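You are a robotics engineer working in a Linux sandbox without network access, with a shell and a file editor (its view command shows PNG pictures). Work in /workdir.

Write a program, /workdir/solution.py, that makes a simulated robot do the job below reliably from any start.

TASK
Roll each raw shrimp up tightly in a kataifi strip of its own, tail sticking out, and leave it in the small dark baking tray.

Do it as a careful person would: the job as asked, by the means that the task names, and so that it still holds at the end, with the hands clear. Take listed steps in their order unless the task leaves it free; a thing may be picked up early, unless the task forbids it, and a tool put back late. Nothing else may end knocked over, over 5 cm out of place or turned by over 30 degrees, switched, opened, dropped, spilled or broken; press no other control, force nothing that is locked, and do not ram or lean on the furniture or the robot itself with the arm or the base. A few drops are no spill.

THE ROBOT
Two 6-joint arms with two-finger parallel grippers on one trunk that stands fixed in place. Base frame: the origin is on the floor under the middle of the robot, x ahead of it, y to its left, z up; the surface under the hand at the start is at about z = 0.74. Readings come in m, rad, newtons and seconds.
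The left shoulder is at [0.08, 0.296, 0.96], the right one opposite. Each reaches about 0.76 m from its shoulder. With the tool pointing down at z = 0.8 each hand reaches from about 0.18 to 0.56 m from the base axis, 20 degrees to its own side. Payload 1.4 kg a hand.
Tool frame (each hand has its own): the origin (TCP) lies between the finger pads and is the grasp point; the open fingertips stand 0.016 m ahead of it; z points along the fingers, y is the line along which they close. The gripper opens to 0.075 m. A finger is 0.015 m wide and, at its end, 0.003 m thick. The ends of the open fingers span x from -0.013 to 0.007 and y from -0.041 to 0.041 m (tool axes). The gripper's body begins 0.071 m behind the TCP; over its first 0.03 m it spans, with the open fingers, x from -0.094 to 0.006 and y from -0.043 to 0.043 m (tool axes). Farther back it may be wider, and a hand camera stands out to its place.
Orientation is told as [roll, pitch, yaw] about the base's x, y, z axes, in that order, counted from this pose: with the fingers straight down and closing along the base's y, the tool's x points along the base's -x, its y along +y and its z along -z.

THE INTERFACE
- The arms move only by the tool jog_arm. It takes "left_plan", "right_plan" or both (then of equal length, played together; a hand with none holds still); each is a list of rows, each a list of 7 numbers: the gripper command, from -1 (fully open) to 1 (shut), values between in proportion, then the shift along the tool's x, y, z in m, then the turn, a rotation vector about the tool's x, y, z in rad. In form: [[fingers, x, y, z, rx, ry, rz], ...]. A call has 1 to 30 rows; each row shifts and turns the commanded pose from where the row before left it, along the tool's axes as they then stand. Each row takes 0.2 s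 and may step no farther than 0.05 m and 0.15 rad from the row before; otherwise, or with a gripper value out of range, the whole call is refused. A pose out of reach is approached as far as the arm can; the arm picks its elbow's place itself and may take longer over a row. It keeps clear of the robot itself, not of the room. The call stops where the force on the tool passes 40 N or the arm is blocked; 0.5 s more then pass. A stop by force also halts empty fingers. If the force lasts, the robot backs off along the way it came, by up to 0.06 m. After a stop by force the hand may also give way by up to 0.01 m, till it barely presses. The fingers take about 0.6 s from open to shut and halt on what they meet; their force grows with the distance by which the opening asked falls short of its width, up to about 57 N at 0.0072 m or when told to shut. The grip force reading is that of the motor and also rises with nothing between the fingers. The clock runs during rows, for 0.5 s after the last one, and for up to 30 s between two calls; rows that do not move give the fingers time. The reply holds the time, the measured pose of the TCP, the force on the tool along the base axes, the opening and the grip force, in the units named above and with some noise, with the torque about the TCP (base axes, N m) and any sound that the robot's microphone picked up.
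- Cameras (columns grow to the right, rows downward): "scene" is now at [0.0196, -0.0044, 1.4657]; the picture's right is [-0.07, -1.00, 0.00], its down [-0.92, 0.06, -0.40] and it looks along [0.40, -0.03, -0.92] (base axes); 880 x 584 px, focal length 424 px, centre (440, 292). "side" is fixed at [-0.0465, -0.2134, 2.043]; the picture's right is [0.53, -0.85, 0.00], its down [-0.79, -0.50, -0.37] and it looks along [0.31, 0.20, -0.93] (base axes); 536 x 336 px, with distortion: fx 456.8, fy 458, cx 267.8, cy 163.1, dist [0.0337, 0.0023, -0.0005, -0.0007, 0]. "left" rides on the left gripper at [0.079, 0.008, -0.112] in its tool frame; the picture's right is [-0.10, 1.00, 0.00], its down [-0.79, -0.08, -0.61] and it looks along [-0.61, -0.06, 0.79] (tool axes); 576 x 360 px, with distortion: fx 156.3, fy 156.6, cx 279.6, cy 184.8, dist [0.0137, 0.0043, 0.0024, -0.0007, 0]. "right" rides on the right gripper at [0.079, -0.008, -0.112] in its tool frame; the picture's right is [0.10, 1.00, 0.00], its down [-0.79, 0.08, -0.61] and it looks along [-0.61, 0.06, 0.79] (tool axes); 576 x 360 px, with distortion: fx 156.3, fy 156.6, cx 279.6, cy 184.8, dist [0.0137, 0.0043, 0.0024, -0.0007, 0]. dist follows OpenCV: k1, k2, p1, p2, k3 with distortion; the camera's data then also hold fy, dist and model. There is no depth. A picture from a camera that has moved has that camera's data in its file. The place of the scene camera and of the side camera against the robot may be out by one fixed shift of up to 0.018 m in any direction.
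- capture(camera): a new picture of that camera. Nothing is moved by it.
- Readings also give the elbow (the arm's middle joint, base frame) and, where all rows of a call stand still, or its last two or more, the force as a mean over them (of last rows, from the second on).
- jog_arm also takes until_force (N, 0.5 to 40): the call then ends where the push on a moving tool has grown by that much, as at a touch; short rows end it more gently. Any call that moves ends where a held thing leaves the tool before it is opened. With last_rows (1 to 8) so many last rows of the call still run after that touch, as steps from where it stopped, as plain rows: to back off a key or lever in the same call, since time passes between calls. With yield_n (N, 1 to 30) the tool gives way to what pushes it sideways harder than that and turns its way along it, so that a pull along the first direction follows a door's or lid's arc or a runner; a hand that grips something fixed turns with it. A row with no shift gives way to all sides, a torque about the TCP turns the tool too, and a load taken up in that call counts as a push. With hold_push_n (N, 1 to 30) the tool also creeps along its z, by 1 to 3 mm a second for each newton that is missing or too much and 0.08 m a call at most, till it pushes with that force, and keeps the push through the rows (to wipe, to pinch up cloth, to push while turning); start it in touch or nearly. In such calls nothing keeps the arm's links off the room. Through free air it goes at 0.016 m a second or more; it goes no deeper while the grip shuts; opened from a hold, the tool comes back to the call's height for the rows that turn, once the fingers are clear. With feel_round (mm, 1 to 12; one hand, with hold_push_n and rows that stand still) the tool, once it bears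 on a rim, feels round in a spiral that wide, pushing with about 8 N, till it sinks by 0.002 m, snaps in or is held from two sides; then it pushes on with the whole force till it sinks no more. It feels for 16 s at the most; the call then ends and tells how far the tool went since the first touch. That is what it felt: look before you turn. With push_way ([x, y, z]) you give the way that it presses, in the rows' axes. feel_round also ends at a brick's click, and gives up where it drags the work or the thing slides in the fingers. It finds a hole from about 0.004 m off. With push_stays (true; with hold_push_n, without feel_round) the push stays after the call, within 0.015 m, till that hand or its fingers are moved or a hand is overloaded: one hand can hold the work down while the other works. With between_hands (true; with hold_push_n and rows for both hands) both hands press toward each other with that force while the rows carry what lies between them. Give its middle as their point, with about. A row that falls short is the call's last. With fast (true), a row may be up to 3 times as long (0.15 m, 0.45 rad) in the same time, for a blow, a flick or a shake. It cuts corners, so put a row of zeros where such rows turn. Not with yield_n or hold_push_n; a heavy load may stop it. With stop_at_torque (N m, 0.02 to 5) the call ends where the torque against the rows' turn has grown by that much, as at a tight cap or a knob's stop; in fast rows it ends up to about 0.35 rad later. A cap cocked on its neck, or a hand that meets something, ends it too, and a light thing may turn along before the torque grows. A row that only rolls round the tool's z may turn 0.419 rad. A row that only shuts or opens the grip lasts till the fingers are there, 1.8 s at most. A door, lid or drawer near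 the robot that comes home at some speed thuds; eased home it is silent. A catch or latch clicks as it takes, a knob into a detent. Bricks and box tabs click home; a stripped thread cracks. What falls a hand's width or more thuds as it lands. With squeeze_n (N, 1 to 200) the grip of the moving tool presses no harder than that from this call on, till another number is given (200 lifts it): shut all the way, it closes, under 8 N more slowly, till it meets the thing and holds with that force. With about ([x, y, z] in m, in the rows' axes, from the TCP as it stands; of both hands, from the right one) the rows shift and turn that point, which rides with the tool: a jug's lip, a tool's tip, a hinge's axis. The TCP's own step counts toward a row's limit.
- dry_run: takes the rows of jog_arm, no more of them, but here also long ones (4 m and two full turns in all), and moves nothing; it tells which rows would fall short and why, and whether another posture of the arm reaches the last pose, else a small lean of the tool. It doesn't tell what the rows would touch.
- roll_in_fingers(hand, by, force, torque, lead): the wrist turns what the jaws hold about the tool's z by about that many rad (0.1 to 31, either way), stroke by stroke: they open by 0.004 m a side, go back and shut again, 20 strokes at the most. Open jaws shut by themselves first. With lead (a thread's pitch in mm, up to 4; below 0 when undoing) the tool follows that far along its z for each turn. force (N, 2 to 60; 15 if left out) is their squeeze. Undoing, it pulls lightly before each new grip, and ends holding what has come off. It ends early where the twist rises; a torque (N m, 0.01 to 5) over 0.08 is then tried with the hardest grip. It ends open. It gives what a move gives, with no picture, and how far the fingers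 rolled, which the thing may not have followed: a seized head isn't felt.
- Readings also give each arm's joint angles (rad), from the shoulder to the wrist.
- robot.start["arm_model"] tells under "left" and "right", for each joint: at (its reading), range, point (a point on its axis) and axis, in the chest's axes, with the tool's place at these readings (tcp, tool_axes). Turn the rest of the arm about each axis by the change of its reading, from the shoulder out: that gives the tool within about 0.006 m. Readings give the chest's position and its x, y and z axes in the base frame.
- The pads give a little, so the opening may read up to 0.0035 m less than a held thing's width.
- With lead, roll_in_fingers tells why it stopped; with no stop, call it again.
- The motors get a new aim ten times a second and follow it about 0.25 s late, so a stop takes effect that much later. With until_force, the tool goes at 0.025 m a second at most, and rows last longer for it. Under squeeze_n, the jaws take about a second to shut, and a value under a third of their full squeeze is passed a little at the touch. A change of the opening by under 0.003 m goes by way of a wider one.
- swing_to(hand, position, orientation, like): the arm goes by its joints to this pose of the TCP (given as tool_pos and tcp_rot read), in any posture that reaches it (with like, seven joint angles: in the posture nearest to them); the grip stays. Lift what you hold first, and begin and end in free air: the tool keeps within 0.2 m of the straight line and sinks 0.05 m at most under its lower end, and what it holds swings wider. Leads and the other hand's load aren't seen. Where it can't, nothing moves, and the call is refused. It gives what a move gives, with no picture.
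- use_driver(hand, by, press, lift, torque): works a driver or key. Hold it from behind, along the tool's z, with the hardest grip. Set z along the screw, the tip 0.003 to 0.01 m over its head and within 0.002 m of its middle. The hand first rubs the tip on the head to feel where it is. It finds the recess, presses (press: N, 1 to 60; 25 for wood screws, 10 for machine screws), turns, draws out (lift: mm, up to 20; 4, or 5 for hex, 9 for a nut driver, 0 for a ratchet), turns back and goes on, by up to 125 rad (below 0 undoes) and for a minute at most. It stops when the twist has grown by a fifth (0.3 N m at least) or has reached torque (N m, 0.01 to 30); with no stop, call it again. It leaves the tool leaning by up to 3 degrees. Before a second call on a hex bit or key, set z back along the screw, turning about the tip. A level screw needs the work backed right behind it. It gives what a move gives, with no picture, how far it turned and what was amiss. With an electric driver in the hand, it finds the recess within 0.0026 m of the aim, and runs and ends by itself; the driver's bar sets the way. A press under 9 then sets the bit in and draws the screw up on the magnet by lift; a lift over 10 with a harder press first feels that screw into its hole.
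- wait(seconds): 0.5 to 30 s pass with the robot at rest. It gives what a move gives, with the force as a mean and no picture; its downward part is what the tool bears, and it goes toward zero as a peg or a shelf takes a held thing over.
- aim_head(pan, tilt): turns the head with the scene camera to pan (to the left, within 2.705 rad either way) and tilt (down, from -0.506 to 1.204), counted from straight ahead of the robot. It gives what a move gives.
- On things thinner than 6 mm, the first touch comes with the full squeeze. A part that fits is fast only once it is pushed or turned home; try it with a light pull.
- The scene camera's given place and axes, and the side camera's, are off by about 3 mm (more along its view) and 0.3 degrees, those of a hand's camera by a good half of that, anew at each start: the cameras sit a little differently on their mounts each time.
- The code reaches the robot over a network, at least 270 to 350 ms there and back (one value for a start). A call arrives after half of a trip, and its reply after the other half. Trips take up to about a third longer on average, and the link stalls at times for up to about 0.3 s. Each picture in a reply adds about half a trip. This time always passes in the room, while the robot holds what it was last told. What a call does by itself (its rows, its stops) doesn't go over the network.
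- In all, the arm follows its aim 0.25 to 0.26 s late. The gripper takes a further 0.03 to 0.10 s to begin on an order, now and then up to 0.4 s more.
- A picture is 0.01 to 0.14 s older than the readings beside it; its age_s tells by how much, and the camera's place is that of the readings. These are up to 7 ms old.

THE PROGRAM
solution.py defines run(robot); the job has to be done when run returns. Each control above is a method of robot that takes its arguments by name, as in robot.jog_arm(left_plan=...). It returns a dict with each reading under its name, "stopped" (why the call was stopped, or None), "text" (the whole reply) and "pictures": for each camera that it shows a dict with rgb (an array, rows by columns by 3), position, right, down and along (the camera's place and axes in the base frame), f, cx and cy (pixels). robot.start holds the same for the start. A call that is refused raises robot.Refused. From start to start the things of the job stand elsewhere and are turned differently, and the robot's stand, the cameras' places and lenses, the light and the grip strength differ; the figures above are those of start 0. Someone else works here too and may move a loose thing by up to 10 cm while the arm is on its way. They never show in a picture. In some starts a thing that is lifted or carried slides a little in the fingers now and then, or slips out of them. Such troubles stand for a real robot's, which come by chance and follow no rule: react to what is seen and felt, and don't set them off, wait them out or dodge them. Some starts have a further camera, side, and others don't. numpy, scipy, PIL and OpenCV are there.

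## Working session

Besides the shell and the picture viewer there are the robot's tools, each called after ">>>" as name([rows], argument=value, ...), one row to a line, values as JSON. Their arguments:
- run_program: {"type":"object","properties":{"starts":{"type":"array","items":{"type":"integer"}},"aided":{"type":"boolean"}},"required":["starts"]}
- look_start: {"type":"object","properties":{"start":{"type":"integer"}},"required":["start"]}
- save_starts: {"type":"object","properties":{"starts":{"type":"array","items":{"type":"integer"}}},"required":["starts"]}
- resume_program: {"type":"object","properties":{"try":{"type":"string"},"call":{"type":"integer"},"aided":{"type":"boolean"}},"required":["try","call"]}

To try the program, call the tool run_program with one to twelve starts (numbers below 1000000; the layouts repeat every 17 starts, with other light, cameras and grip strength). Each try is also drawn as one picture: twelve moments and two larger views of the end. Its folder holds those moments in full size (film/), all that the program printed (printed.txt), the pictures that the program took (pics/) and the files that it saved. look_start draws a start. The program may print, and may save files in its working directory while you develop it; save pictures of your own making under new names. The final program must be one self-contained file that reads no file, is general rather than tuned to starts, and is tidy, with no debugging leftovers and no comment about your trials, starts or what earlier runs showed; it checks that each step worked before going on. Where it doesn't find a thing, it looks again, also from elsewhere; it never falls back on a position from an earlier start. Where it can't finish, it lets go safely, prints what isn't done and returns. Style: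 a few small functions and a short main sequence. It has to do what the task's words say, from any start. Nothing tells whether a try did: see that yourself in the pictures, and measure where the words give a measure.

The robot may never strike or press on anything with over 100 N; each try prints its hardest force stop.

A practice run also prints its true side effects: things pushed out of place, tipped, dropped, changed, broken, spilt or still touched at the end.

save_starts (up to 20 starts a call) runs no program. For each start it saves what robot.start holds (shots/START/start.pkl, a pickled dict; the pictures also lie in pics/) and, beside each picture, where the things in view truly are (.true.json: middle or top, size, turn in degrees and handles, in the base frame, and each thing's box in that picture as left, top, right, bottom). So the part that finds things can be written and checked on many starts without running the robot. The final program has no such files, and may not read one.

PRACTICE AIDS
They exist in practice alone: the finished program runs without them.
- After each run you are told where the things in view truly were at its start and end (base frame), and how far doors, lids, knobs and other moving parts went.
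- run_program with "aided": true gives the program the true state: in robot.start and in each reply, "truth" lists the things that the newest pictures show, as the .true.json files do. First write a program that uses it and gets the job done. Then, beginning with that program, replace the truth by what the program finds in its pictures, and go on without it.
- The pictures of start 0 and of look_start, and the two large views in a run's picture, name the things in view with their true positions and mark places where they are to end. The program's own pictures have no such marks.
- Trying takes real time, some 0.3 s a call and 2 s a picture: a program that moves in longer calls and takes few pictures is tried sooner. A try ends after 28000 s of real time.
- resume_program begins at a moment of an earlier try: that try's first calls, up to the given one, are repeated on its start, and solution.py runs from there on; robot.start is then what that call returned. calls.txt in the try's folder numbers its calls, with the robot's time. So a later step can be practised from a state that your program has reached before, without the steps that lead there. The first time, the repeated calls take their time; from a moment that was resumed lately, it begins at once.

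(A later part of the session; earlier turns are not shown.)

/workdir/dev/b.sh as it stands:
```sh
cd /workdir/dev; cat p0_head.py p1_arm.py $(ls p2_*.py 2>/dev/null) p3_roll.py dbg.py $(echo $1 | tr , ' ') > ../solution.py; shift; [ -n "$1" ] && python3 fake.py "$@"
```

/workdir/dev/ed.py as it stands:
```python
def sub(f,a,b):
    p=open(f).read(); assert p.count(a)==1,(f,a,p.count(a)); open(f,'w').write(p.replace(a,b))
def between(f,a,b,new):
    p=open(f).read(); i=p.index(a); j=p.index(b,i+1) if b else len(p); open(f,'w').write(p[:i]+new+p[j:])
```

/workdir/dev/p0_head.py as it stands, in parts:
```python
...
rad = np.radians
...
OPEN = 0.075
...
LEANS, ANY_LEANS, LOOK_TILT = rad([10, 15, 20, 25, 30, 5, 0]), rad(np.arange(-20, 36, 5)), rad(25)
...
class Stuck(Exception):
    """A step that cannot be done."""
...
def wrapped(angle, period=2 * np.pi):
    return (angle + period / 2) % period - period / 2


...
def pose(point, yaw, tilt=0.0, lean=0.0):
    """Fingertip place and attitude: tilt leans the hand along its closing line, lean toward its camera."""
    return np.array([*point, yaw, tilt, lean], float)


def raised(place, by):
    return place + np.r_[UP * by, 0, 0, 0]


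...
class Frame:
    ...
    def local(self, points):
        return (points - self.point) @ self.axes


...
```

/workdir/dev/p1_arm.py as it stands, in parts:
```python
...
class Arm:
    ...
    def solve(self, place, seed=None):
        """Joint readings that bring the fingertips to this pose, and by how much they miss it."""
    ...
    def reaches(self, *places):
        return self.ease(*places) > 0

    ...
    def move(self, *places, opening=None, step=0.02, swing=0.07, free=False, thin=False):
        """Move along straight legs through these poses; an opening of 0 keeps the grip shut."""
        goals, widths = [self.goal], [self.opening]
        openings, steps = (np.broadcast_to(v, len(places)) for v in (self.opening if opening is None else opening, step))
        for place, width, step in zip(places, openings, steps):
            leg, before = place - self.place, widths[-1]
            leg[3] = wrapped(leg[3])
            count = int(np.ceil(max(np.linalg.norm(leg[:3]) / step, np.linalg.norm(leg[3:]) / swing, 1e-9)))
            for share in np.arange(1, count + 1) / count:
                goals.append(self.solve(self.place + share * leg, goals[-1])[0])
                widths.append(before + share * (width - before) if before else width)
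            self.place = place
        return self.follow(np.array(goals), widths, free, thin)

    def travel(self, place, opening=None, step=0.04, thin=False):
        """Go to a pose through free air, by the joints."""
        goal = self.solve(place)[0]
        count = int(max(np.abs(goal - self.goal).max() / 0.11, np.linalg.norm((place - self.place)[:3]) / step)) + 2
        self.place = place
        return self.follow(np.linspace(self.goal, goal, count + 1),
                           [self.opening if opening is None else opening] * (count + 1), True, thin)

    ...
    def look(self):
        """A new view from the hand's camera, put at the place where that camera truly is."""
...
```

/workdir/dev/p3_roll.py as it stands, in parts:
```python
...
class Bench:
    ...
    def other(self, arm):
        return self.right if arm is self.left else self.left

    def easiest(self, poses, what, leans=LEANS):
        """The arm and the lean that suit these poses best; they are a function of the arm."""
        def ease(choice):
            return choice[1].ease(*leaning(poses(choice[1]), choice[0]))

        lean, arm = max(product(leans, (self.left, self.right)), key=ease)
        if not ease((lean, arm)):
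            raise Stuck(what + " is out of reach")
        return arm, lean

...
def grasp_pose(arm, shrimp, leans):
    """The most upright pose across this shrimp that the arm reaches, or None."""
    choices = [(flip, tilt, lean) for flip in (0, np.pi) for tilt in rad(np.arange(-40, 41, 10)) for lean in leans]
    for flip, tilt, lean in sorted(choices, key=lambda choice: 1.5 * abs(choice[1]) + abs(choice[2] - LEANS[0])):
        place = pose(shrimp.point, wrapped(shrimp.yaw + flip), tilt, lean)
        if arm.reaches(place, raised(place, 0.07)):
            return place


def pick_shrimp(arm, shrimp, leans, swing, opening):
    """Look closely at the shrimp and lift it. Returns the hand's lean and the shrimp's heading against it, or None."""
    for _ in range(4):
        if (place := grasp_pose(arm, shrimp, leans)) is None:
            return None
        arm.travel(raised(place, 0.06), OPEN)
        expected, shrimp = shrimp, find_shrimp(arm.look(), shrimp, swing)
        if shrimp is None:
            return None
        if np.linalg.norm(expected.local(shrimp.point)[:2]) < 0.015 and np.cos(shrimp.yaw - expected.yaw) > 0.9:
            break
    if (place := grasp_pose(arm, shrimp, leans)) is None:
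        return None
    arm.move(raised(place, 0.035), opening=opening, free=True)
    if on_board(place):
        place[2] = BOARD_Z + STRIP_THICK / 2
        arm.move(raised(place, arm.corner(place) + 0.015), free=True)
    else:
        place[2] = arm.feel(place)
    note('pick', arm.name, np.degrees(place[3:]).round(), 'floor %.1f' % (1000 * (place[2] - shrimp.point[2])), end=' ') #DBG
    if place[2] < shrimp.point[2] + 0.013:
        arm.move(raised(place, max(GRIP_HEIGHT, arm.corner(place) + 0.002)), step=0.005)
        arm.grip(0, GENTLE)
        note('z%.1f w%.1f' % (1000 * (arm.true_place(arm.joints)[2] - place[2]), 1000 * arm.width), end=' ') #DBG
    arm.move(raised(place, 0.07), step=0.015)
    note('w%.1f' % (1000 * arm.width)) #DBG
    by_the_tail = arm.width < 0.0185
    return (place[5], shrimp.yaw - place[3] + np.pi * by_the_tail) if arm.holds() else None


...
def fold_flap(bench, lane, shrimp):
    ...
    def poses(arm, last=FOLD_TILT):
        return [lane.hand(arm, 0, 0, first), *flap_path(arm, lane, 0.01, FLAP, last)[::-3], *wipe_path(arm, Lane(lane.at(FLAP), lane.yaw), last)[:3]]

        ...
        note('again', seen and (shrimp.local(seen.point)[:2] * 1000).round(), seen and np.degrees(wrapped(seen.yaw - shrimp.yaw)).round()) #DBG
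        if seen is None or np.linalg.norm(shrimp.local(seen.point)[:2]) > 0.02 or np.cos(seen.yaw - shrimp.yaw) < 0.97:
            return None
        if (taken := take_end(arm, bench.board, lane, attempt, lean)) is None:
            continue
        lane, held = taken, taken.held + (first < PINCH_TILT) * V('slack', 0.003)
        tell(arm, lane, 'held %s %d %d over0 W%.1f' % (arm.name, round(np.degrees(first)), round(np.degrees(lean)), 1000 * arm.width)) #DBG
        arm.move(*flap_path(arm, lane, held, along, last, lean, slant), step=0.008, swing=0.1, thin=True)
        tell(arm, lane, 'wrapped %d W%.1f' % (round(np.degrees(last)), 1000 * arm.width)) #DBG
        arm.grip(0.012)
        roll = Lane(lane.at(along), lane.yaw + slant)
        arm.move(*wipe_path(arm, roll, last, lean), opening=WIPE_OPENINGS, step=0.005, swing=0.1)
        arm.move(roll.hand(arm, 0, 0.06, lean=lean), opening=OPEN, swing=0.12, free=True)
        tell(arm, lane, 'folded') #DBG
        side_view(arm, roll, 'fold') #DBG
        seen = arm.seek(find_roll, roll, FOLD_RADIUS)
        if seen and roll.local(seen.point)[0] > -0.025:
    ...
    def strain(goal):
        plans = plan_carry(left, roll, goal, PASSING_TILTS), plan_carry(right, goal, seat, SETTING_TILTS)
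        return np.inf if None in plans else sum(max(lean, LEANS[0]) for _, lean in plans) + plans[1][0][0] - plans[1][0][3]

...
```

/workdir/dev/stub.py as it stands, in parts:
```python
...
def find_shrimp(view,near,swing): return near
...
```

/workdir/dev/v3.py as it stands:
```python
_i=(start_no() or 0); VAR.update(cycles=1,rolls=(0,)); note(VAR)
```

>>> run_program(starts=[1,6,11,15], aided=true)

```text
start 1: the program ran to its end; ended at 299 s after 165 calls; force stops 0; side effects: none; picture: runs/051_start1/film.png
truly, at the start (base frame, m): small dark baking tray top [0.49, -0.285, 0.744], turned -90.0 degrees; buttered kataifi strip middle [0.483, 0.05, 0.763], its own corners [[0.368, 0.068, 0.761], [0.368, 0.028, 0.761], [0.599, 0.034, 0.763], [0.598, 0.07, 0.763]], 100% lying open; buttered kataifi strip middle [0.484, -0.08, 0.763], its own corners [[0.368, -0.062, 0.761], [0.371, -0.099, 0.761], [0.598, -0.097, 0.763], [0.6, -0.058, 0.763]], 100% lying open; straightened raw shrimp middle [0.324, 0.179, 0.75], turned -88.0 degrees; straightened raw shrimp middle [0.537, 0.289, 0.755], turned -134.0 degrees; pastry board middle [0.515, -0.015, 0.751], turned -89.0 degrees; small dark baking tray middle [0.49, -0.285, 0.747], turned -90.0 degrees; blue shrimp dish middle [0.536, 0.257, 0.746], turned -112.0 degrees
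truly, at the end (base frame, m): small dark baking tray top [0.49, -0.288, 0.744], turned -89.0 degrees; buttered kataifi strip middle [0.483, 0.05, 0.763], its own corners [[0.368, 0.068, 0.761], [0.368, 0.028, 0.761], [0.599, 0.034, 0.763], [0.598, 0.07, 0.763]], 100% lying open; buttered kataifi strip middle [0.435, -0.319, 0.752], its own corners [[0.462, -0.228, 0.749], [0.425, -0.228, 0.748], [0.399, -0.347, 0.75], [0.435, -0.337, 0.748]], 74% lying open; straightened raw shrimp middle [0.452, -0.354, 0.76], turned 177.0 degrees; straightened raw shrimp middle [0.537, 0.289, 0.755], turned -134.0 degrees; small dark baking tray middle [0.49, -0.288, 0.747], turned -89.0 degrees; blue shrimp dish middle [0.536, 0.257, 0.746], turned -112.0 degrees
Not done: roll 1, since the strip does not wind up

start 6: the program ran to its end; ended at 397 s after 209 calls; force stops 0; side effects: kw tray was pushed out of place; picture: runs/051_start6/film.png
truly, at the start (base frame, m): small dark baking tray top [0.44, -0.335, 0.744], turned -90.0 degrees; buttered kataifi strip middle [0.383, -0.012, 0.763], its own corners [[0.268, 0.004, 0.761], [0.269, -0.036, 0.761], [0.499, -0.025, 0.763], [0.498, 0.011, 0.763]], 100% lying open; buttered kataifi strip middle [0.388, -0.141, 0.763], its own corners [[0.271, -0.127, 0.761], [0.275, -0.164, 0.761], [0.502, -0.156, 0.763], [0.503, -0.117, 0.763]], 100% lying open; straightened raw shrimp middle [0.428, 0.214, 0.755], turned 86.0 degrees; straightened raw shrimp middle [0.466, 0.187, 0.755], turned -100.0 degrees; pastry board middle [0.417, -0.076, 0.751], turned -88.0 degrees; blue shrimp dish middle [0.402, 0.21, 0.746], turned -97.0 degrees; small dark baking tray middle [0.44, -0.335, 0.747], turned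 -90.0 degrees; recipe leaflet middle [0.697, 0.074, 0.873], turned -87.0 degrees
truly, at the end (base frame, m): small dark baking tray top [0.349, -0.344, 0.744], turned -91.0 degrees; buttered kataifi strip middle [0.383, -0.012, 0.763], its own corners [[0.268, 0.004, 0.761], [0.269, -0.036, 0.761], [0.499, -0.025, 0.763], [0.498, 0.011, 0.763]], 100% lying open; buttered kataifi strip middle [0.33, -0.364, 0.75], its own corners [[0.353, -0.265, 0.749], [0.316, -0.266, 0.749], [0.305, -0.406, 0.748], [0.344, -0.409, 0.748]], 78% lying open; straightened raw shrimp middle [0.428, 0.214, 0.755], turned 86.0 degrees; straightened raw shrimp middle [0.304, -0.415, 0.758], turned 5.0 degrees; small dark baking tray middle [0.349, -0.344, 0.747], turned -91.0 degrees; blue shrimp dish middle [0.403, 0.21, 0.746], turned -97.0 degrees; pastry board middle [0.417, -0.076, 0.751], turned -88.0 degrees
Not done: roll 1, since the strip does not wind up

start 11: the program ran to its end; ended at 303 s after 166 calls; force stops 0; side effects: none; picture: runs/051_start11/film.png
truly, at the start (base frame, m): small dark baking tray top [0.44, -0.335, 0.744], turned -90.0 degrees; buttered kataifi strip middle [0.388, -0.001, 0.763], its own corners [[0.272, -0.003, 0.761], [0.279, -0.042, 0.761], [0.505, 0.002, 0.763], [0.499, 0.038, 0.763]], 100% lying open; buttered kataifi strip middle [0.411, -0.129, 0.763], its own corners [[0.294, -0.131, 0.761], [0.303, -0.167, 0.761], [0.526, -0.127, 0.763], [0.522, -0.089, 0.763]], 100% lying open; straightened raw shrimp middle [0.29, 0.175, 0.75], turned -66.0 degrees; straightened raw shrimp middle [0.424, 0.272, 0.755], turned 19.0 degrees; pastry board middle [0.43, -0.06, 0.751], turned -80.0 degrees; blue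 shrimp dish middle [0.443, 0.225, 0.746], turned -90.0 degrees; small dark baking tray middle [0.44, -0.335, 0.747], turned -90.0 degrees; recipe leaflet middle [0.71, -0.05, 0.873], turned -91.0 degrees
truly, at the end (base frame, m): small dark baking tray top [0.44, -0.335, 0.744], turned -90.0 degrees; buttered kataifi strip middle [0.388, -0.001, 0.763], its own corners [[0.272, -0.003, 0.761], [0.279, -0.042, 0.761], [0.505, 0.002, 0.763], [0.499, 0.038, 0.763]], 100% lying open; buttered kataifi strip middle [0.391, -0.371, 0.752], its own corners [[0.422, -0.284, 0.75], [0.385, -0.282, 0.749], [0.358, -0.412, 0.764], [0.397, -0.409, 0.767]], 69% lying open; straightened raw shrimp middle [0.413, -0.401, 0.756], turned 176.0 degrees; straightened raw shrimp middle [0.424, 0.272, 0.755], turned 19.0 degrees; small dark baking tray middle [0.44, -0.335, 0.747], turned -90.0 degrees; blue shrimp dish middle [0.443, 0.225, 0.746], turned -90.0 degrees; pastry board middle [0.43, -0.06, 0.751], turned -80.0 degrees
Not done: roll 1, since the strip does not wind up

start 15: the program ran to its end; ended at 310 s after 170 calls; force stops 0; side effects: none; picture: runs/051_start15/film.png
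truly, at the start (base frame, m): small dark baking tray top [0.49, -0.285, 0.744], turned -90.0 degrees; buttered kataifi strip middle [0.424, 0.05, 0.763], its own corners [[0.308, 0.066, 0.761], [0.309, 0.026, 0.761], [0.54, 0.036, 0.763], [0.539, 0.072, 0.763]], 100% lying open; buttered kataifi strip middle [0.427, -0.08, 0.763], its own corners [[0.311, -0.064, 0.761], [0.314, -0.101, 0.761], [0.541, -0.095, 0.763], [0.543, -0.056, 0.763]], 100% lying open; straightened raw shrimp middle [0.409, 0.26, 0.755], turned 48.0 degrees; straightened raw shrimp middle [0.615, 0.235, 0.75], turned 66.0 degrees; pastry board middle [0.457, -0.014, 0.751], turned -88.0 degrees; blue shrimp dish middle [0.437, 0.282, 0.746], turned -107.0 degrees; small dark baking tray middle [0.49, -0.285, 0.747], turned -90.0 degrees; recipe leaflet middle [0.759, 0.0, 0.873], turned -90.0 degrees
truly, at the end (base frame, m): small dark baking tray top [0.489, -0.287, 0.744], turned -90.0 degrees; buttered kataifi strip middle [0.424, 0.05, 0.763], its own corners [[0.308, 0.066, 0.761], [0.309, 0.026, 0.761], [0.54, 0.036, 0.763], [0.539, 0.072, 0.763]], 100% lying open; buttered kataifi strip middle [0.432, -0.318, 0.751], its own corners [[0.456, -0.228, 0.752], [0.419, -0.229, 0.754], [0.407, -0.366, 0.753], [0.446, -0.361, 0.756]], 69% lying open; straightened raw shrimp middle [0.409, 0.26, 0.755], turned 48.0 degrees; straightened raw shrimp middle [0.447, -0.35, 0.758], turned -179.0 degrees; blue shrimp dish middle [0.437, 0.282, 0.746], turned -107.0 degrees; small dark baking tray middle [0.489, -0.287, 0.747], turned -90.0 degrees; pastry board middle [0.457, -0.014, 0.751], turned -88.0 degrees
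Not done: roll 1, since the strip does not wind up
```

```bash
cd /workdir; for s in 1 6 11 15; do echo == $s; cut -c1-170 runs/051_start$s/log.txt; done
```

```text
== 1
{'cycles': 1, 'rolls': (0,)}
cal left 638 [-0.4  0.1  0.4  2.   0.4 -3.5] [-3.7  2.  -0.3] high 1.5 [0.17 0.3  4.46]
cal right 621 [-0.3 -0.1  0.2 -1.2  2.7 -1. ] [-6.6 -5.6  0.5] high 0.4 [0.19 0.28 4.57]
draw left by 117 W2.0 [-90. -30.   5.]
drawn [114.  -3.]
lane [[-5.0, -4.0, 1.0], [217.0, -4.0, -16.0]] t110
pick left [-91.   0.  15.] floor -4.1 z6.0 w21.1 w21.1
z0.1 F1 s2,7,15.0 n223 | z51.3 F-0 s1,7,12.0 n223
laid [71.  0.] w75 tip69,63 s68,-11,12 y0 a81 r72 o2 L151,3,-16
again [-5. -3.] 0.0
pinch floor -0.3
held right -5 10 over0 W3.0 w3 tip9,4 s66,-8,12 y0 a83 r67 o4 L151,3,-16
wrapped 40 W1.8 w2 tip88,41 s70,-8,13 y0 a191 r24 o14 L147,3,-16
folded w75 tip69,58 s67,-8,13 y0 a281 r23 o15 L150,3,-16
tray floor -0.7
carry right [-15.   0.   0.  42.  10.] floor 0.5
pinched w26 tip3,9 s-1,-4,12 y-1 a279 r24 o13 L144,4,-16
over w26 tip14,24 s26,-6,25 y-6 a318 r20 o13 L136,-14,18
down w26 tip-6,18 s6,-6,20 y-6 a315 r20 o12 L142,-15,5
left w60 tip22,40 s5,-7,15 y0 a294 r18 o13 L143,-14,5
lean 0
c w-1 s7,-6 l150 r13.5 T g16 z14 a294 L143,4 i13 o-14 y-1
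  rode 22 w31 tip23,12 s26,-7,16 y1 a296 r17 o17 L129,-17,5
  back w25 tip18,16 s33,-8,19 y-7 a345 r14 o14 L119,-17,5
STUCK the strip does not wind up
== 6
{'cycles': 1, 'rolls': (0,)}
cal left 602 [-0.4  0.3  0.6  2.1  1.   1.6] [1.1 6.1 2.1] high 2.7 [0.23 0.33 4.22]
cal right 567 [-0.5 -0.2  0.  -1.7  0.8 -0.8] [-3.   9.4 -1.1] high 0.9 [0.25 0.3  4.49]
draw right by 75 W1.8 [92. 30.  5.]
drawn [71. -1.]
lane [[1.0, 6.0, 1.0], [222.0, 9.0, -18.0]] t105
pick left [-103.    0.   15.] floor 5.5 z6.6 w20.5 w20.5
z3.8 F3 s2,-3,12.0 n220 | z49.2 F-0 s-1,-12,12.0 n219
laid [62.  2.] w75 tip64,61 s64,2,12 y0 a80 r64 o-0 L155,1,-18
FAR r [-13.  -2.  11.] [ 4. 76. 76.]
STOP right stopped in row 3 (right hand): the arm was blocked (forearm on something outside); the com []
pick right [89.  0. 10.] floor -1.0 STOP right stopped in row 6 (right hand): the arm was blocked (forearm on something outside); the com []
z58.3 w0.0 FAR r [-13.  -2.  10.] [ 8. 80. 72.]
w0.0
pick right [-90.   0.  10.] floor 1.0 z2.8 w20.5 w20.5
z-0.9 F1 s2,-9,19.0 n219 | z49.6 F-1 s5,-8,12.0 n219
laid [62.  4.] w75 tip65,61 s61,14,12 y3 a80 r61 o-5 L158,-5,-18
pick right [95.  0. 10.] floor -1.0 z4.1 w20.2 w20.2
z-0.5 F2 s2,-12,18.0 n219 | z50.4 F-2 s3,-12,12.0 n219
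laid [68.  1.] w75 tip69,62 s67,11,12 y0 a81 r67 o-2 L152,-1,-18
again [-3.  2.] 0.0
pinch floor -0.8
held right -5 5 over0 W2.2 w2 tip9,2 s66,8,12 y0 a84 r62 o-0 L152,-1,-18
wrapped 40 W1.8 w2 tip78,35 s66,8,12 y0 a210 r24 o-2 L152,-1,-18
folded w75 tip67,60 s61,8,12 y0 a230 r17 o-3 L157,-2,-18
tray floor -0.5
carry right [-15.   0.   0.  42.  10.] floor 0.2
pinched w21 tip-0,8 s-4,4,12 y0 a217 r14 o-1 L164,-3,-18
over w21 tip14,20 s11,-15,23 y2 a270 r13 o-0 L159,3,15
down w21 tip-7,12 s-9,-16,15 y2 a268 r12 o1 L164,-0,15
left w60 tip25,34 s-13,-16,13 y2 a261 r13 o0 L167,0,16
lean 0
c w-5 s11,-14 l177 r13.5 T g15 z12 a263 L167,15 i0 o5 y2
  rode 22 w31 tip24,13 s10,3,14 y15 a330 r11 o-1 L147,-1,16
  back w26 tip19,15 s13,-7,22 y9 a11 r14 o1 L139,-6,6
STUCK the strip does not wind up
== 11
{'cycles': 1, 'rolls': (0,)}
cal left 604 [-0.4  0.3  0.4  2.5 -0.6 -1. ] [-2.9 -4.4  0.3] high 2.7 [0.23 0.3  4.43]
cal right 560 [-0.3 -0.2  0.1 -1.2  0.3 -1.9] [-7.2 -5.1 -1.6] high 2.2 [0.21 0.28 4.64]
draw left by 92 W1.9 [-80. -30.   5.]
STOP left  ['w 12 (row 12: the arm would meet the other arm; short by 0.006 m and 0.0 rad)']
STOP left  ['w 1 (row 1: the arm would meet the other arm; short by 0.008 m and 0.017 rad)']
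drawn [68. -2.]
lane [[-4.0, -4.0, 1.0], [217.0, -6.0, -17.0]] t107
pick left [-65.   0.  20.] floor -5.0 z9.2 w20.5 w20.5
z0.8 F3 s4,7,13.0 n222 | z49.7 F1 s4,11,12.0 n222
laid [66. -4.] w75 tip64,60 s59,-17,12 y1 a80 r66 o8 L156,6,-17
again [-11.   0.] 0.0
pinch floor -0.2
held right -5 5 over0 W2.3 w2 tip10,3 s60,-12,12 y1 a83 r60 o9 L156,6,-17
wrapped 40 W1.9 w2 tip80,40 s61,-12,12 y1 a206 r30 o9 L155,6,-17
folded w75 tip67,61 s60,-12,12 y1 a243 r15 o16 L156,6,-17
tray floor -1.9
carry right [-15.   0.   0.  42.  10.] floor 0.7
pinched w25 tip7,7 s-3,-15,11 y2 a270 r10 o17 L157,6,-18
over w26 tip14,25 s24,-19,27 y-6 a319 r11 o16 L139,-8,25
down w26 tip-4,17 s6,-19,19 y-4 a321 r12 o15 L152,-7,13
left w60 tip25,39 s9,-20,15 y4 a327 r10 o17 L149,-6,13
lean 0
c w-0 s7,-14 l160 r13.5 T g17 z13 a328 L149,11 i17 o-17 y-5
  rode 22 w31 tip24,14 s29,-14,15 y-3 a74 r11 o16 L128,-5,12
  back w27 tip19,16 s29,-21,16 y-6 a131 r12 o16 L114,-10,7
STUCK the strip does not wind up
== 15
{'cycles': 1, 'rolls': (0,)}
cal left 589 [-0.3  0.1  0.2  2.9  2.7 -0.4] [6.1 2.8 2.1] high 2.3 [0.23 0.29 4.57]
cal right 597 [-1.  -0.   0.2  2.7 -3.1  1.4] [13.7  4.2 -1.5] high 1.6 [0.22 0.28 4.45]
draw left by 117 W2.1 [-88. -30.   5.]
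drawn [113.  -1.]
lane [[12.0, 1.0, 1.0], [166.0, 2.0, -93.0]] t106
pick left [65. 10. 10.] floor -4.3 z7.8 w20.5 w20.5
z0.3 F1 s-14,4,15.0 n180 | z49.5 F-2 s-9,1,13.0 n180
laid [66.  2.] w75 tip72,61 s79,-3,13 y0 a80 r67 o1 L88,1,-93
again [-6. -3.] -3.0
pinch floor -0.8
held right -5 5 over0 W3.0 w3 tip10,2 s76,-1,13 y0 a84 r59 o1 L88,1,-93
wrapped 40 W2.6 w3 tip78,38 s78,-1,13 y0 a196 r28 o5 L86,2,-93
folded w75 tip66,61 s76,-1,13 y0 a272 r18 o4 L88,1,-93
tray floor -4.0
carry right [-15. -15.   0.  42.  10.] floor -0.4
pinched w26 tip3,7 s13,5,12 y-1 a276 r15 o4 L83,3,-92
over w26 tip15,24 s23,21,30 y-4 a349 r14 o5 L143,-14,24
down w26 tip-5,16 s3,21,22 y-4 a347 r13 o3 L147,-12,14
left w60 tip22,42 s0,20,17 y0 a322 r12 o5 L149,-11,14
lean 0
c w-2 s9,-3 l156 r13.5 T g15 z13 a322 L149,10 i5 o-14 y-1
  rode 22 w31 tip23,12 s21,17,18 y0 a35 r12 o5 L129,-11,14
  back w24 tip18,15 s25,20,18 y-4 a97 r13 o2 L118,-13,13
STUCK the strip does not wind up
```

```bash
cd /workdir; awk '$1>125 && $1<215' runs/051_start6/calls.log | cut -c1-170; echo; awk '$1>70 && $1<110' runs/051_start11/calls.log | cut -c1-170
```

```text
126.5 l n2 [459.7 172.  755.2] [-103.    0.   15.] q [ 18.  43.  94.  40.  74. -87.] F [ 2. -1.  0.] w20.5 [-30.  63.  -0.] [ 2. -6. -0.] 
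128.7 l n7 [459.3 173.  818.4] [-103.    0.   15.] q [ 18.  36.  89.  51.  74. -87.] F [ 4. -2. -1.] w20.5 [-30.  62. -63.] [ 0. -6. -0.] 
130.7 l n6 [365.1 171.8 818.6] [-103.    0.   15.] q [ 23.  18. 116.  40.  74. -82.] F [ 2.  0. -1.] w20.5 [ 64.  63. -64.] [ 1. -5. -1.] 
134.6 l n15 [ 367.8 -134.8  820.2] [-88.  -0.  15.] q [ 56.  63.  41.  61.  81. -33.] F [-4.  6.  0.] w20.5 [-4. -4. -3.] 
136.2 l n4 [ 366.5 -132.7  782.6] [-88.  -0.  14.] q [ 56.  64.  47.  54.  81. -33.] F [ 2. -4.  1.] w20.5 [-4. -3. -4.] 
138.2 l n6 [ 388.3 -139.3  777.3] [-87.  -5.  16.] q [ 56.  64.  47.  49.  85. -33.] F [ 6. -4.  3.] w20.5 [ 2. -3. -3.] 
139.7 l n2 [ 371.1 -135.6  771.5] [-88.  -1.  15.] q [ 56.  64.  49.  50.  82. -33.] F [ 2. -4.  0.] w28.6 [ 1. -8.  3.] 
142.1 l n8 [ 367.9 -131.7  822.7] [-88.  -1.  14.] q [ 56.  63.  40.  62.  82. -33.] F [ 5. -7. -0.] w75.1 [ -1. -12. -49.] 
147.0 l n15 [309.7 301.3 980.4] [-0.  0. -0.] q [ 1.  2. 98. 77. 89. -1.] F [ 3. -1.  1.] w75.1 
152.9 r n25 [ 369.5 -144.6  824.3] [-91.  -0.  10.] q [ 23.  24. 108.  54.  98. 115.] F [-1. -0.  1.] w75.1 [ -2.   1. -50.] 
160.7 r n30 [ 360.8 -133.4  817.6] [-144.   74.  -13.] q [ -4.  58.  96.  85.  30. 116.] F [-1.  1.  2.] w48.1 [  7. -11. -44.] 
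166.2 r n21 [ 353.2 -136.5  821.4] [-270.   70.   89.] q [ -6.  63. 112.  92.   5. 115.] F [ 6.  2. 10.] w32.0 [ 14.  -8. -47.] 
167.7 r n3 [ 351.  -135.8  820.8] [-270.   67.   89.] q [ -6.  63. 113.  93.   4. 117.] F [ 2. -1.  2.] w32.0 [ 16.  -8. -47.] STOP
169.8 r n28 [ 341.  -135.2  821.4] [-269.   68.   89.] q [ -6.  62. 115.  91.   6. 117.] F [ 0. -0. -1.] w32.0 [ 26.  -9. -47.] STOP
172.6 r n2 [ 341.1 -135.2  821.3] [-269.   67.   89.] q [ -6.  62. 115.  91.   6. 118.] F [ 1. -1. -1.] w0.0 [ 26.  -9. -47.] 
179.1 r n28 [ 354.  -138.7  838.4] [-264.   83.   83.] q [ -7.  59. 115.  88.   5. 108.] F [ 0. -1. -1.] w0.0 [ 13.  -5. -64.] 
185.8 r n29 [ 313.5 -243.3  910.7] [-59. -10. -42.] q [-16.  29. 101.  81.  56.  31.] F [ 1.  0. -2.] w0.0 
189.1 r n12 [ 309.5 -411.   974.2] [0. 0. 2.] q [-22.  10.  91.  79.  89. -22.] F [ 2.  0. -0.] w0.0 
197.2 r n25 [ 372.3 -137.3  817.6] [-90.  -2.  10.] q [ 24.  25. 108.  52.  99. 115.] F [0. 1. 1.] w75.1 [ -5.  -7. -44.] 
200.0 r n4 [ 367.9 -137.4  792.5] [-90.  -1.  10.] q [ 25.  27. 111.  47.  99. 116.] F [-2. -1.  1.] w61.2 [ -1.  -7. -19.] 
201.4 r n3 [ 368.8 -136.6  776.2] [-90.  -2.  10.] q [ 25.  29. 112.  43.  99. 116.] F [-1. -0.  0.] w40.1 [-1. -7. -2.] 
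203.2 r n5 [ 369.4 -135.8  766.1] [-90.  -1.  10.] q [ 25.  31. 113.  41.  99. 115.] F [-1. -1.  2.] w37.3 [-2. -8.  8.] 
205.4 r n2 [ 367.8 -135.9  765.8] [-90.  -1.  10.] q [ 25.  31. 113.  42.  99. 116.] F [1. 1. 2.] w20.5 [ 1. -7.  8.] 
207.7 r n7 [ 367.  -136.8  830.7] [-90.  -1.  10.] q [ 25.  23. 107.  55.  99. 115.] F [-0. -0. -2.] w20.5 [ 1. -7.  7.] 
209.1 r n3 [ 363.1 -137.6  830.2] [-90.  -0.  10.] q [ 25.  23. 108.  55.  99. 115.] F [ 4.  2. -0.] w20.5 [ 2. -7.  8.] 

71.7 r n5 [370.3 -73.1 800.6] [100.  -0.  10.] q [ 37.  35.  96.  46.  81. -61.] F [-1. -1. -1.] w19.8 
77.2 r n23 [ 309.4 -406.   980. ] [ 0.  0. -0.] q [-18.  11.  89.  81.  90. -17.] F [ 1.  0. -0.] w19.8 
86.4 l n16 [ 308.4 -153.6  811.4] [-80. -30.   5.] q [ 73.  61.  51.  54. 119. -10.] F [-2.  7.  0.] w74.5 
89.3 l n4 [ 305.  -154.1  781. ] [-80. -30.   5.] q [ 73.  63.  54.  49. 119. -10.] F [-1.  8.  1.] w39.9 
93.2 l n15 [ 317.9 -151.   776.3] [-80. -30.   4.] q [ 72.  64.  53.  50. 119. -11.] F [-1.  0. -2.] w39.9 
96.1 l n10 [ 299.9 -150.9  772.3] [-80. -30.   4.] q [ 74.  64.  55.  49. 120.  -9.] F [0. 1. 0.] w1.9 
99.3 l n14 [ 241.2 -161.6  815.3] [-80. -30.   4.] q [ 81.  62.  49.  61. 121.  -1.] F [ 1.  0. -2.] w1.9 STOP
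100.8 l n2 [ 240.5 -161.   816.1] [-80. -30.   4.] q [ 81.  62.  49.  62. 121.  -1.] F [-0.  2. -1.] w30.0 
101.9 l n5 [ 240.1 -161.   816.4] [-80. -30.   4.] q [ 81.  62.  49.  62. 120.  -1.] F [ 1. -3. -1.] w30.0 STOP
105.9 l n16 [303.7 302.1 983.8] [ 1. -0.  0.] q [-1.  1. 98. 78. 91.  1.] F [ 3. -0.  1.] w30.0 
```

View /workdir/runs/051_start6/film.png

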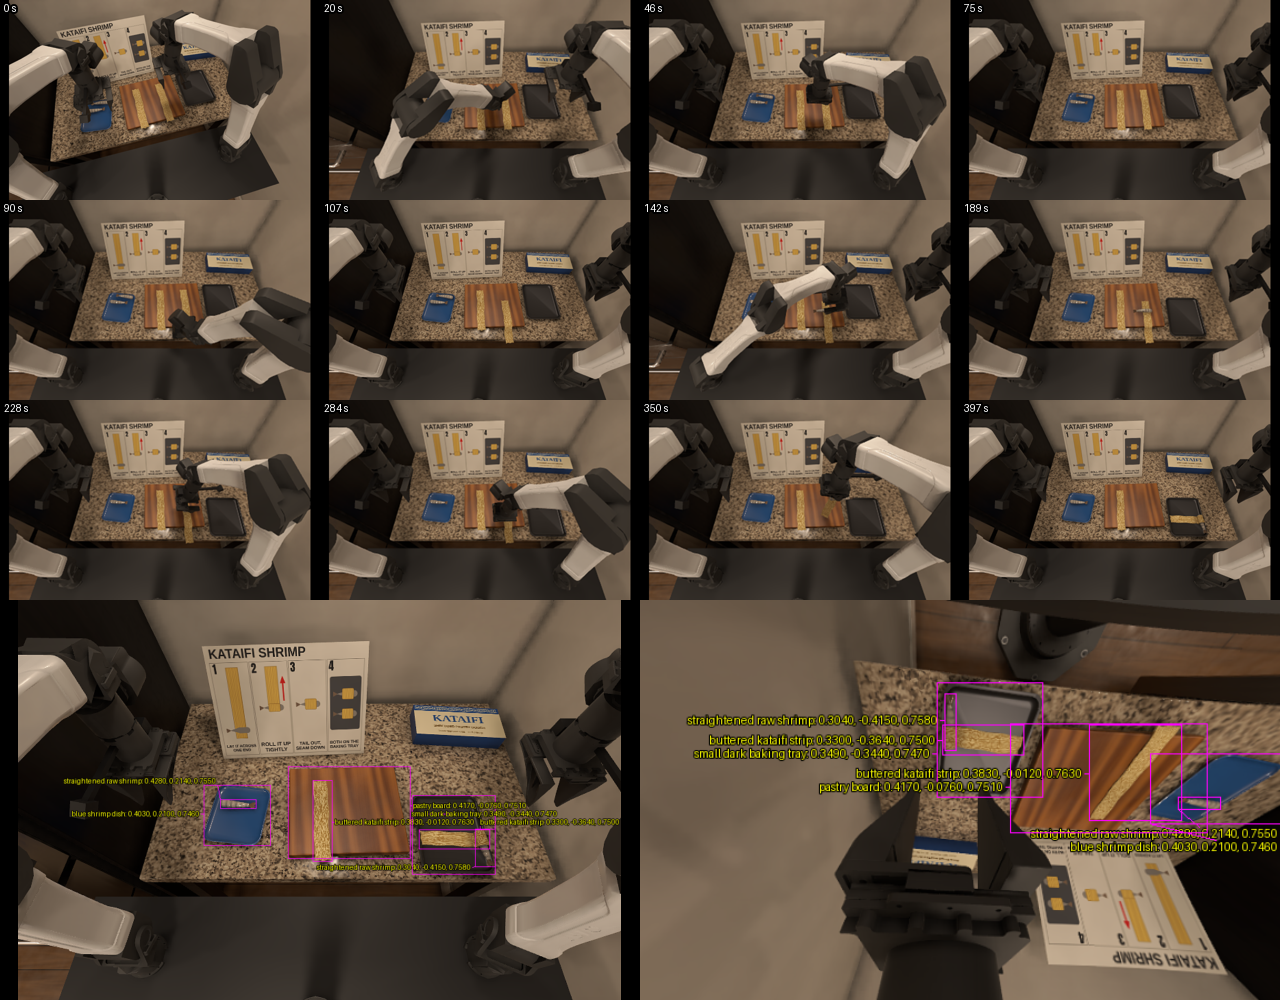

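```bash
cd /workdir/dev; python3 - <<'E'
from ed import *
sub('p3_roll.py','''    choices = [(flip, tilt, lean) for flip in (0, np.pi) for tilt in rad(np.arange(-40, 41, 10)) for lean in leans]
    for flip, tilt, lean in sorted(choices, key=lambda choice: 1.5 * abs(choice[1]) + abs(choice[2] - LEANS[0])):
        place = pose(shrimp.point, wrapped(shrimp.yaw + flip), tilt, lean)
        if arm.reaches(place, raised(place, 0.07)):
            return place
''','''    def strain(place):
        return 1.5 * abs(place[4]) + abs(place[5] - LEANS[0]) - 0.07 * np.cos(place[3] - arm.place[3])

    places = [pose(shrimp.point, wrapped(shrimp.yaw + flip), tilt, lean)
              for flip, tilt, lean in product((0, np.pi), rad(np.arange(-40, 41, 10)), leans)]
    return next((place for place in sorted(places, key=strain) if arm.reaches(place, raised(place, 0.07))), None)
''')
sub('p3_roll.py','''    for _ in range(4):
        if (place := grasp_pose(arm, shrimp, leans)) is None:
            return None
        arm.travel(raised(place, 0.06), OPEN)
        expected, shrimp = shrimp, find_shrimp(arm.look(), shrimp, swing)
        if shrimp is None:
            return None
        if np.linalg.norm(expected.local(shrimp.point)[:2]) < 0.015 and np.cos(shrimp.yaw - expected.yaw) > 0.9:
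            break
    if (place := grasp_pose(arm, shrimp, leans)) is None:
        return None
    arm.move(raised(place, 0.035), opening=opening, free=True)
''','''    for look in range(5):
        if shrimp is None or (place := grasp_pose(arm, shrimp, leans)) is None:
            return None
        if look and np.linalg.norm((place - arm.place)[:2]) < 0.015 and np.cos(place[3] - arm.place[3]) > 0.9:
            break
        arm.travel(raised(place, 0.06), OPEN)
        shrimp = find_shrimp(arm.look(), shrimp, swing)
    else:
        return None
    arm.move(raised(place, 0.035), opening=opening, free=True)
''')
sub('p3_roll.py','''        lean, arm = max(product(leans, (self.left, self.right)), key=ease)
''','''        nearer = self.left if poses(self.left)[0][1] > 0 else self.right
        lean, arm = max(product(leans, (nearer, self.other(nearer))), key=ease)
''')
sub('p1_arm.py','''        goals, widths = [self.goal], [self.opening]
''','''        goals, widths, start = [self.goal], [self.opening], self.place
''')
sub('p1_arm.py','''            leg, before = place - self.place, widths[-1]
''','''            leg, before = place - start, widths[-1]
''')
sub('p1_arm.py','''                goals.append(self.solve(self.place + share * leg, goals[-1])[0])
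                widths.append(before + share * (width - before) if before else width)
            self.place = place
        return''','''                goal, miss = self.solve(start + share * leg, goals[-1])
                if miss > 0.03:
                    raise Stuck("the " + self.name + " hand's way leads out of its reach")
                goals.append(goal)
                widths.append(before + share * (width - before) if before else width)
            start = place
        self.place = start
        return''')
sub('p3_roll.py',"""'wrapped %d W%.1f' % (round(np.degrees(last)), 1000 * arm.width))""","""'wrapped %d W%.1f S%d' % (round(np.degrees(last)), 1000 * arm.width, round(np.degrees(slant))))""")
E
echo '_i=(start_no() or 0); VAR.update(cycles=5); note(VAR)' > v3.py; sh b.sh v3.py,stub.py $(seq 0 16) 2>&1 | cut -c1-400 | sed 's/ z[0-9]* w250 w250//g; s/ over0 W20|wrapped 40 W20 S0//g'; grep -h FAR ../runs/04[78]_*/log.txt | sort | uniq -c | sort -rn | head -30
```

```text
== 0 time 354 p L [-34  0 10]|held R -5 5|c R [-15  0  0 42 10]|p L [-76  0 10]|held L -5 5|c L [-15  0 -35 -10 10]|c R [-15  0  0 42 10]  
== 1 time 405 draw R by 113 W20 [91 30 5]|p L [-88  0 15]|held R -5 5|c R [-15  0  0 42 10]|draw L by 114 W20 [-89 -30  5]|p L [46 0 10]|held L -5 10|c L [-15 -15 -35 -10 25]|c R [ 0 20 -20 42 10]  
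== 2 time 433 draw R by 114 W20 [87 30 5]|p L [17 0 10]|p R [-3 0 10] 10|held R -5 5|c R [-15  0  0 42 10]|draw R by 114 W20 [88 30 5]|p L [44 20 15]|held R -5 5|c L [-10  0 -35 -10 25]|c R [-15  0 -35 42 10]  
== 3 time 356 p L [-41  0 -5]|held R -5 5|c R [-15  0  0 42 10]|p L [-84  0 10]|held L -5 5|c L [-15  0 -35 -10 10]|c R [-15  0  0 42 10]  
== 4 time 362 p L [-66  0 10]|held R -5 5|c R [-15  0  0 42 10]|p L [90 0 10]|held L -5 5|c L [-15  0 -35 -10 10]|c R [-15  0  0 42 10]  
== 5 time 366 p L [-42  0 20]|held R -5 5|c R [-15  0  0 42 10]|p L [73 0 10]|held R -5 25|c L [ 0  0 -35 -10 10]|c R [-15  0  0 42 10]  
== 6 time 390 draw R by 73 W20 [92 30 5]|p L [86 0 20]|held R -5 5|c R [-15 -15  0 42 10]|p L [80 0 10]|held R -5 30|c L [ 0 20 -35 -10 10]|c R [-15  0  0 42 10]  
== 7 time 410 draw R by 113 W20 [86 30 5]|p L [-45  0 20]|held R -5 5|c R [-15 -15  0 42 10]|draw R by 114 W20 [86 30 5]|p L [22 0 10]|held R -5 5|c L [-15 -15 -35 -10 20]|c R [-15  0 -35 42 10]  
== 8 time 359 p L [37 0 25]|held R -5 5|c R [-15  0  0 42 10]|p L [58 0 10]|held R -5 25|c L [ 0  0 -35 -10 10]|c R [-15 -15  0 42 10]  
== 9 time 365 p L [-91  0 25]|held R -5 5|c R [-15  0  0 42 10]|p L [84 0 10]|held R -5 25|c L [ 0  0 -35 -10 10]|c R [-15  0  0 42 10]  
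== 10 time 364 p L [-62  0 15]|held R -5 5|c R [-15  0  0 42 10]|p L [73 0 10]|held L -5 5|c L [-15  0 -35 -10 10]|c R [-15 -15  0 42 10]  
== 11 time 404 draw R by 94 W20 [100 30  5]|p L [-66  0 15]|held R -5 5|c R [-15  0  0 42 10]|draw R by 72 W20 [101 30  5]|p L [19 0 10]|held L -5 5|c L [-15  0 -35 -10 10]|c R [-15  0  0 42 10]  
== 12 time 401 draw L by 97 W20 [-90 -30  5]|p L [84 0 10]|held L -5 5|c R [-5 0 0 42 10]|draw L by 98 W20 [-90 -30  5]|p L [56 0 10]|held L -5 5|c L [-15 -15 -20 -10 10]|c R [ 0 0 0 42 10]  
== 13 time 345 p L [-42  0 10]|held L -5 10|c R [ 0 20 0 42 10]|p L [-85  0 10]|held L -5 5|c L [-15  0 -20 -10 10]|c R [-5 0 0 42 10]  
== 14 time 358 p L [-36  0 10]|held R -5 5|c R [-15  0  0 42 10]|p L [-67  0 10]|held L -5 5|c L [-15  0 -35 -10 10]|c R [-15 -15  0 42 10]  
== 15 time 413 draw R by 112 W20 [92 30 5]|p L [48 0 10]|held R -5 5|c R [-15  0  0 42 10]|draw L by 109 W20 [-88 -30  5]|p L [66 10 15]|held L -5 5|c L [-15  0 -35 -10 10]|c R [-15  0 -35 42 10]  
== 16 time 357 p L [-79  0 10]|held R -5 5|c R [-15 -15  0 42 10]|p L [-69  0 10]|held L -5 5|c L [-15 -15 -35 -10 10]|c R [-15  0  0 42 10]  
      2 FAR r [-3.  1. 12.] [-0.  1.  2.]
      2 FAR l [-1.  1.  3.] [-0. -1.  1.]
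      1 FAR r [-77.  19. -56.] [-5. -1. -7.]
      1 FAR r [-77.  18. -56.] [-5. -1. -6.]
      1 FAR r [-77.  16. -52.] [ -6.  -2. -11.]
      1 FAR r [-76.  17. -51.] [ -6.  -2. -13.]
      1 FAR r [-75.  15. -51.] [ -6.  -3. -16.]
      1 FAR r [-74.  -5. -58.] [  8.  -1. -17.]
      1 FAR r [-73. -10. -55.] [  8.  -0. -17.]
      1 FAR r [-73.  -0. -59.] [  8.  -2. -17.]
      1 FAR r [-7.  3. -7.] [-1. -1. -2.]
      1 FAR r [-69.  18. -55.] [ -6.  -3. -17.]
      1 FAR r [-56.  19. -51.] [  2.  -7. -11.]
      1 FAR r [-49.  -3. -42.] [  5.  -0. -12.]
      1 FAR r [-44.  -2. -39.] [  5.  -1. -11.]
      1 FAR r [-20.  -1. -18.] [ 2.  0. -5.]
      1 FAR r [-1.  1.  6.] [-0.  1.  1.]
      1 FAR r [-1.  0.  4.] [0. 0. 1.]
      1 FAR r [-1.  0.  3.] [0. 0. 1.]
      1 FAR r [-1.  0.  3.] [-0.  0.  1.]
      1 FAR r [ 7.  4. -6.] [0. 2. 1.]
      1 FAR r [ 4. -2. -3.] [0. 0. 1.]
      1 FAR r [ 1. -0. -1.] [-0.  2.  4.]
      1 FAR l [-9.  6. -9.] [ 0.  2. -1.]
      1 FAR l [-7.  5. -8.] [ 0.  2. -1.]
      1 FAR l [-4.  3. -4.] [ 0.  1. -1.]
      1 FAR l [-24.  18. -25.] [ 1.  5. -4.]
      1 FAR l [-22.  16. -24.] [ 0.  5. -4.]
      1 FAR l [-21.  15. -22.] [ 0.  4. -3.]
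      1 FAR l [-2.  1. -2.] [ 0.  0. -0.]
```

```bash
cd /workdir/dev; echo '_i=(start_no() or 0); VAR.update(cycles=12); note(VAR)' > v3.py; sh b.sh v3.py
```

```text
(no output)
```

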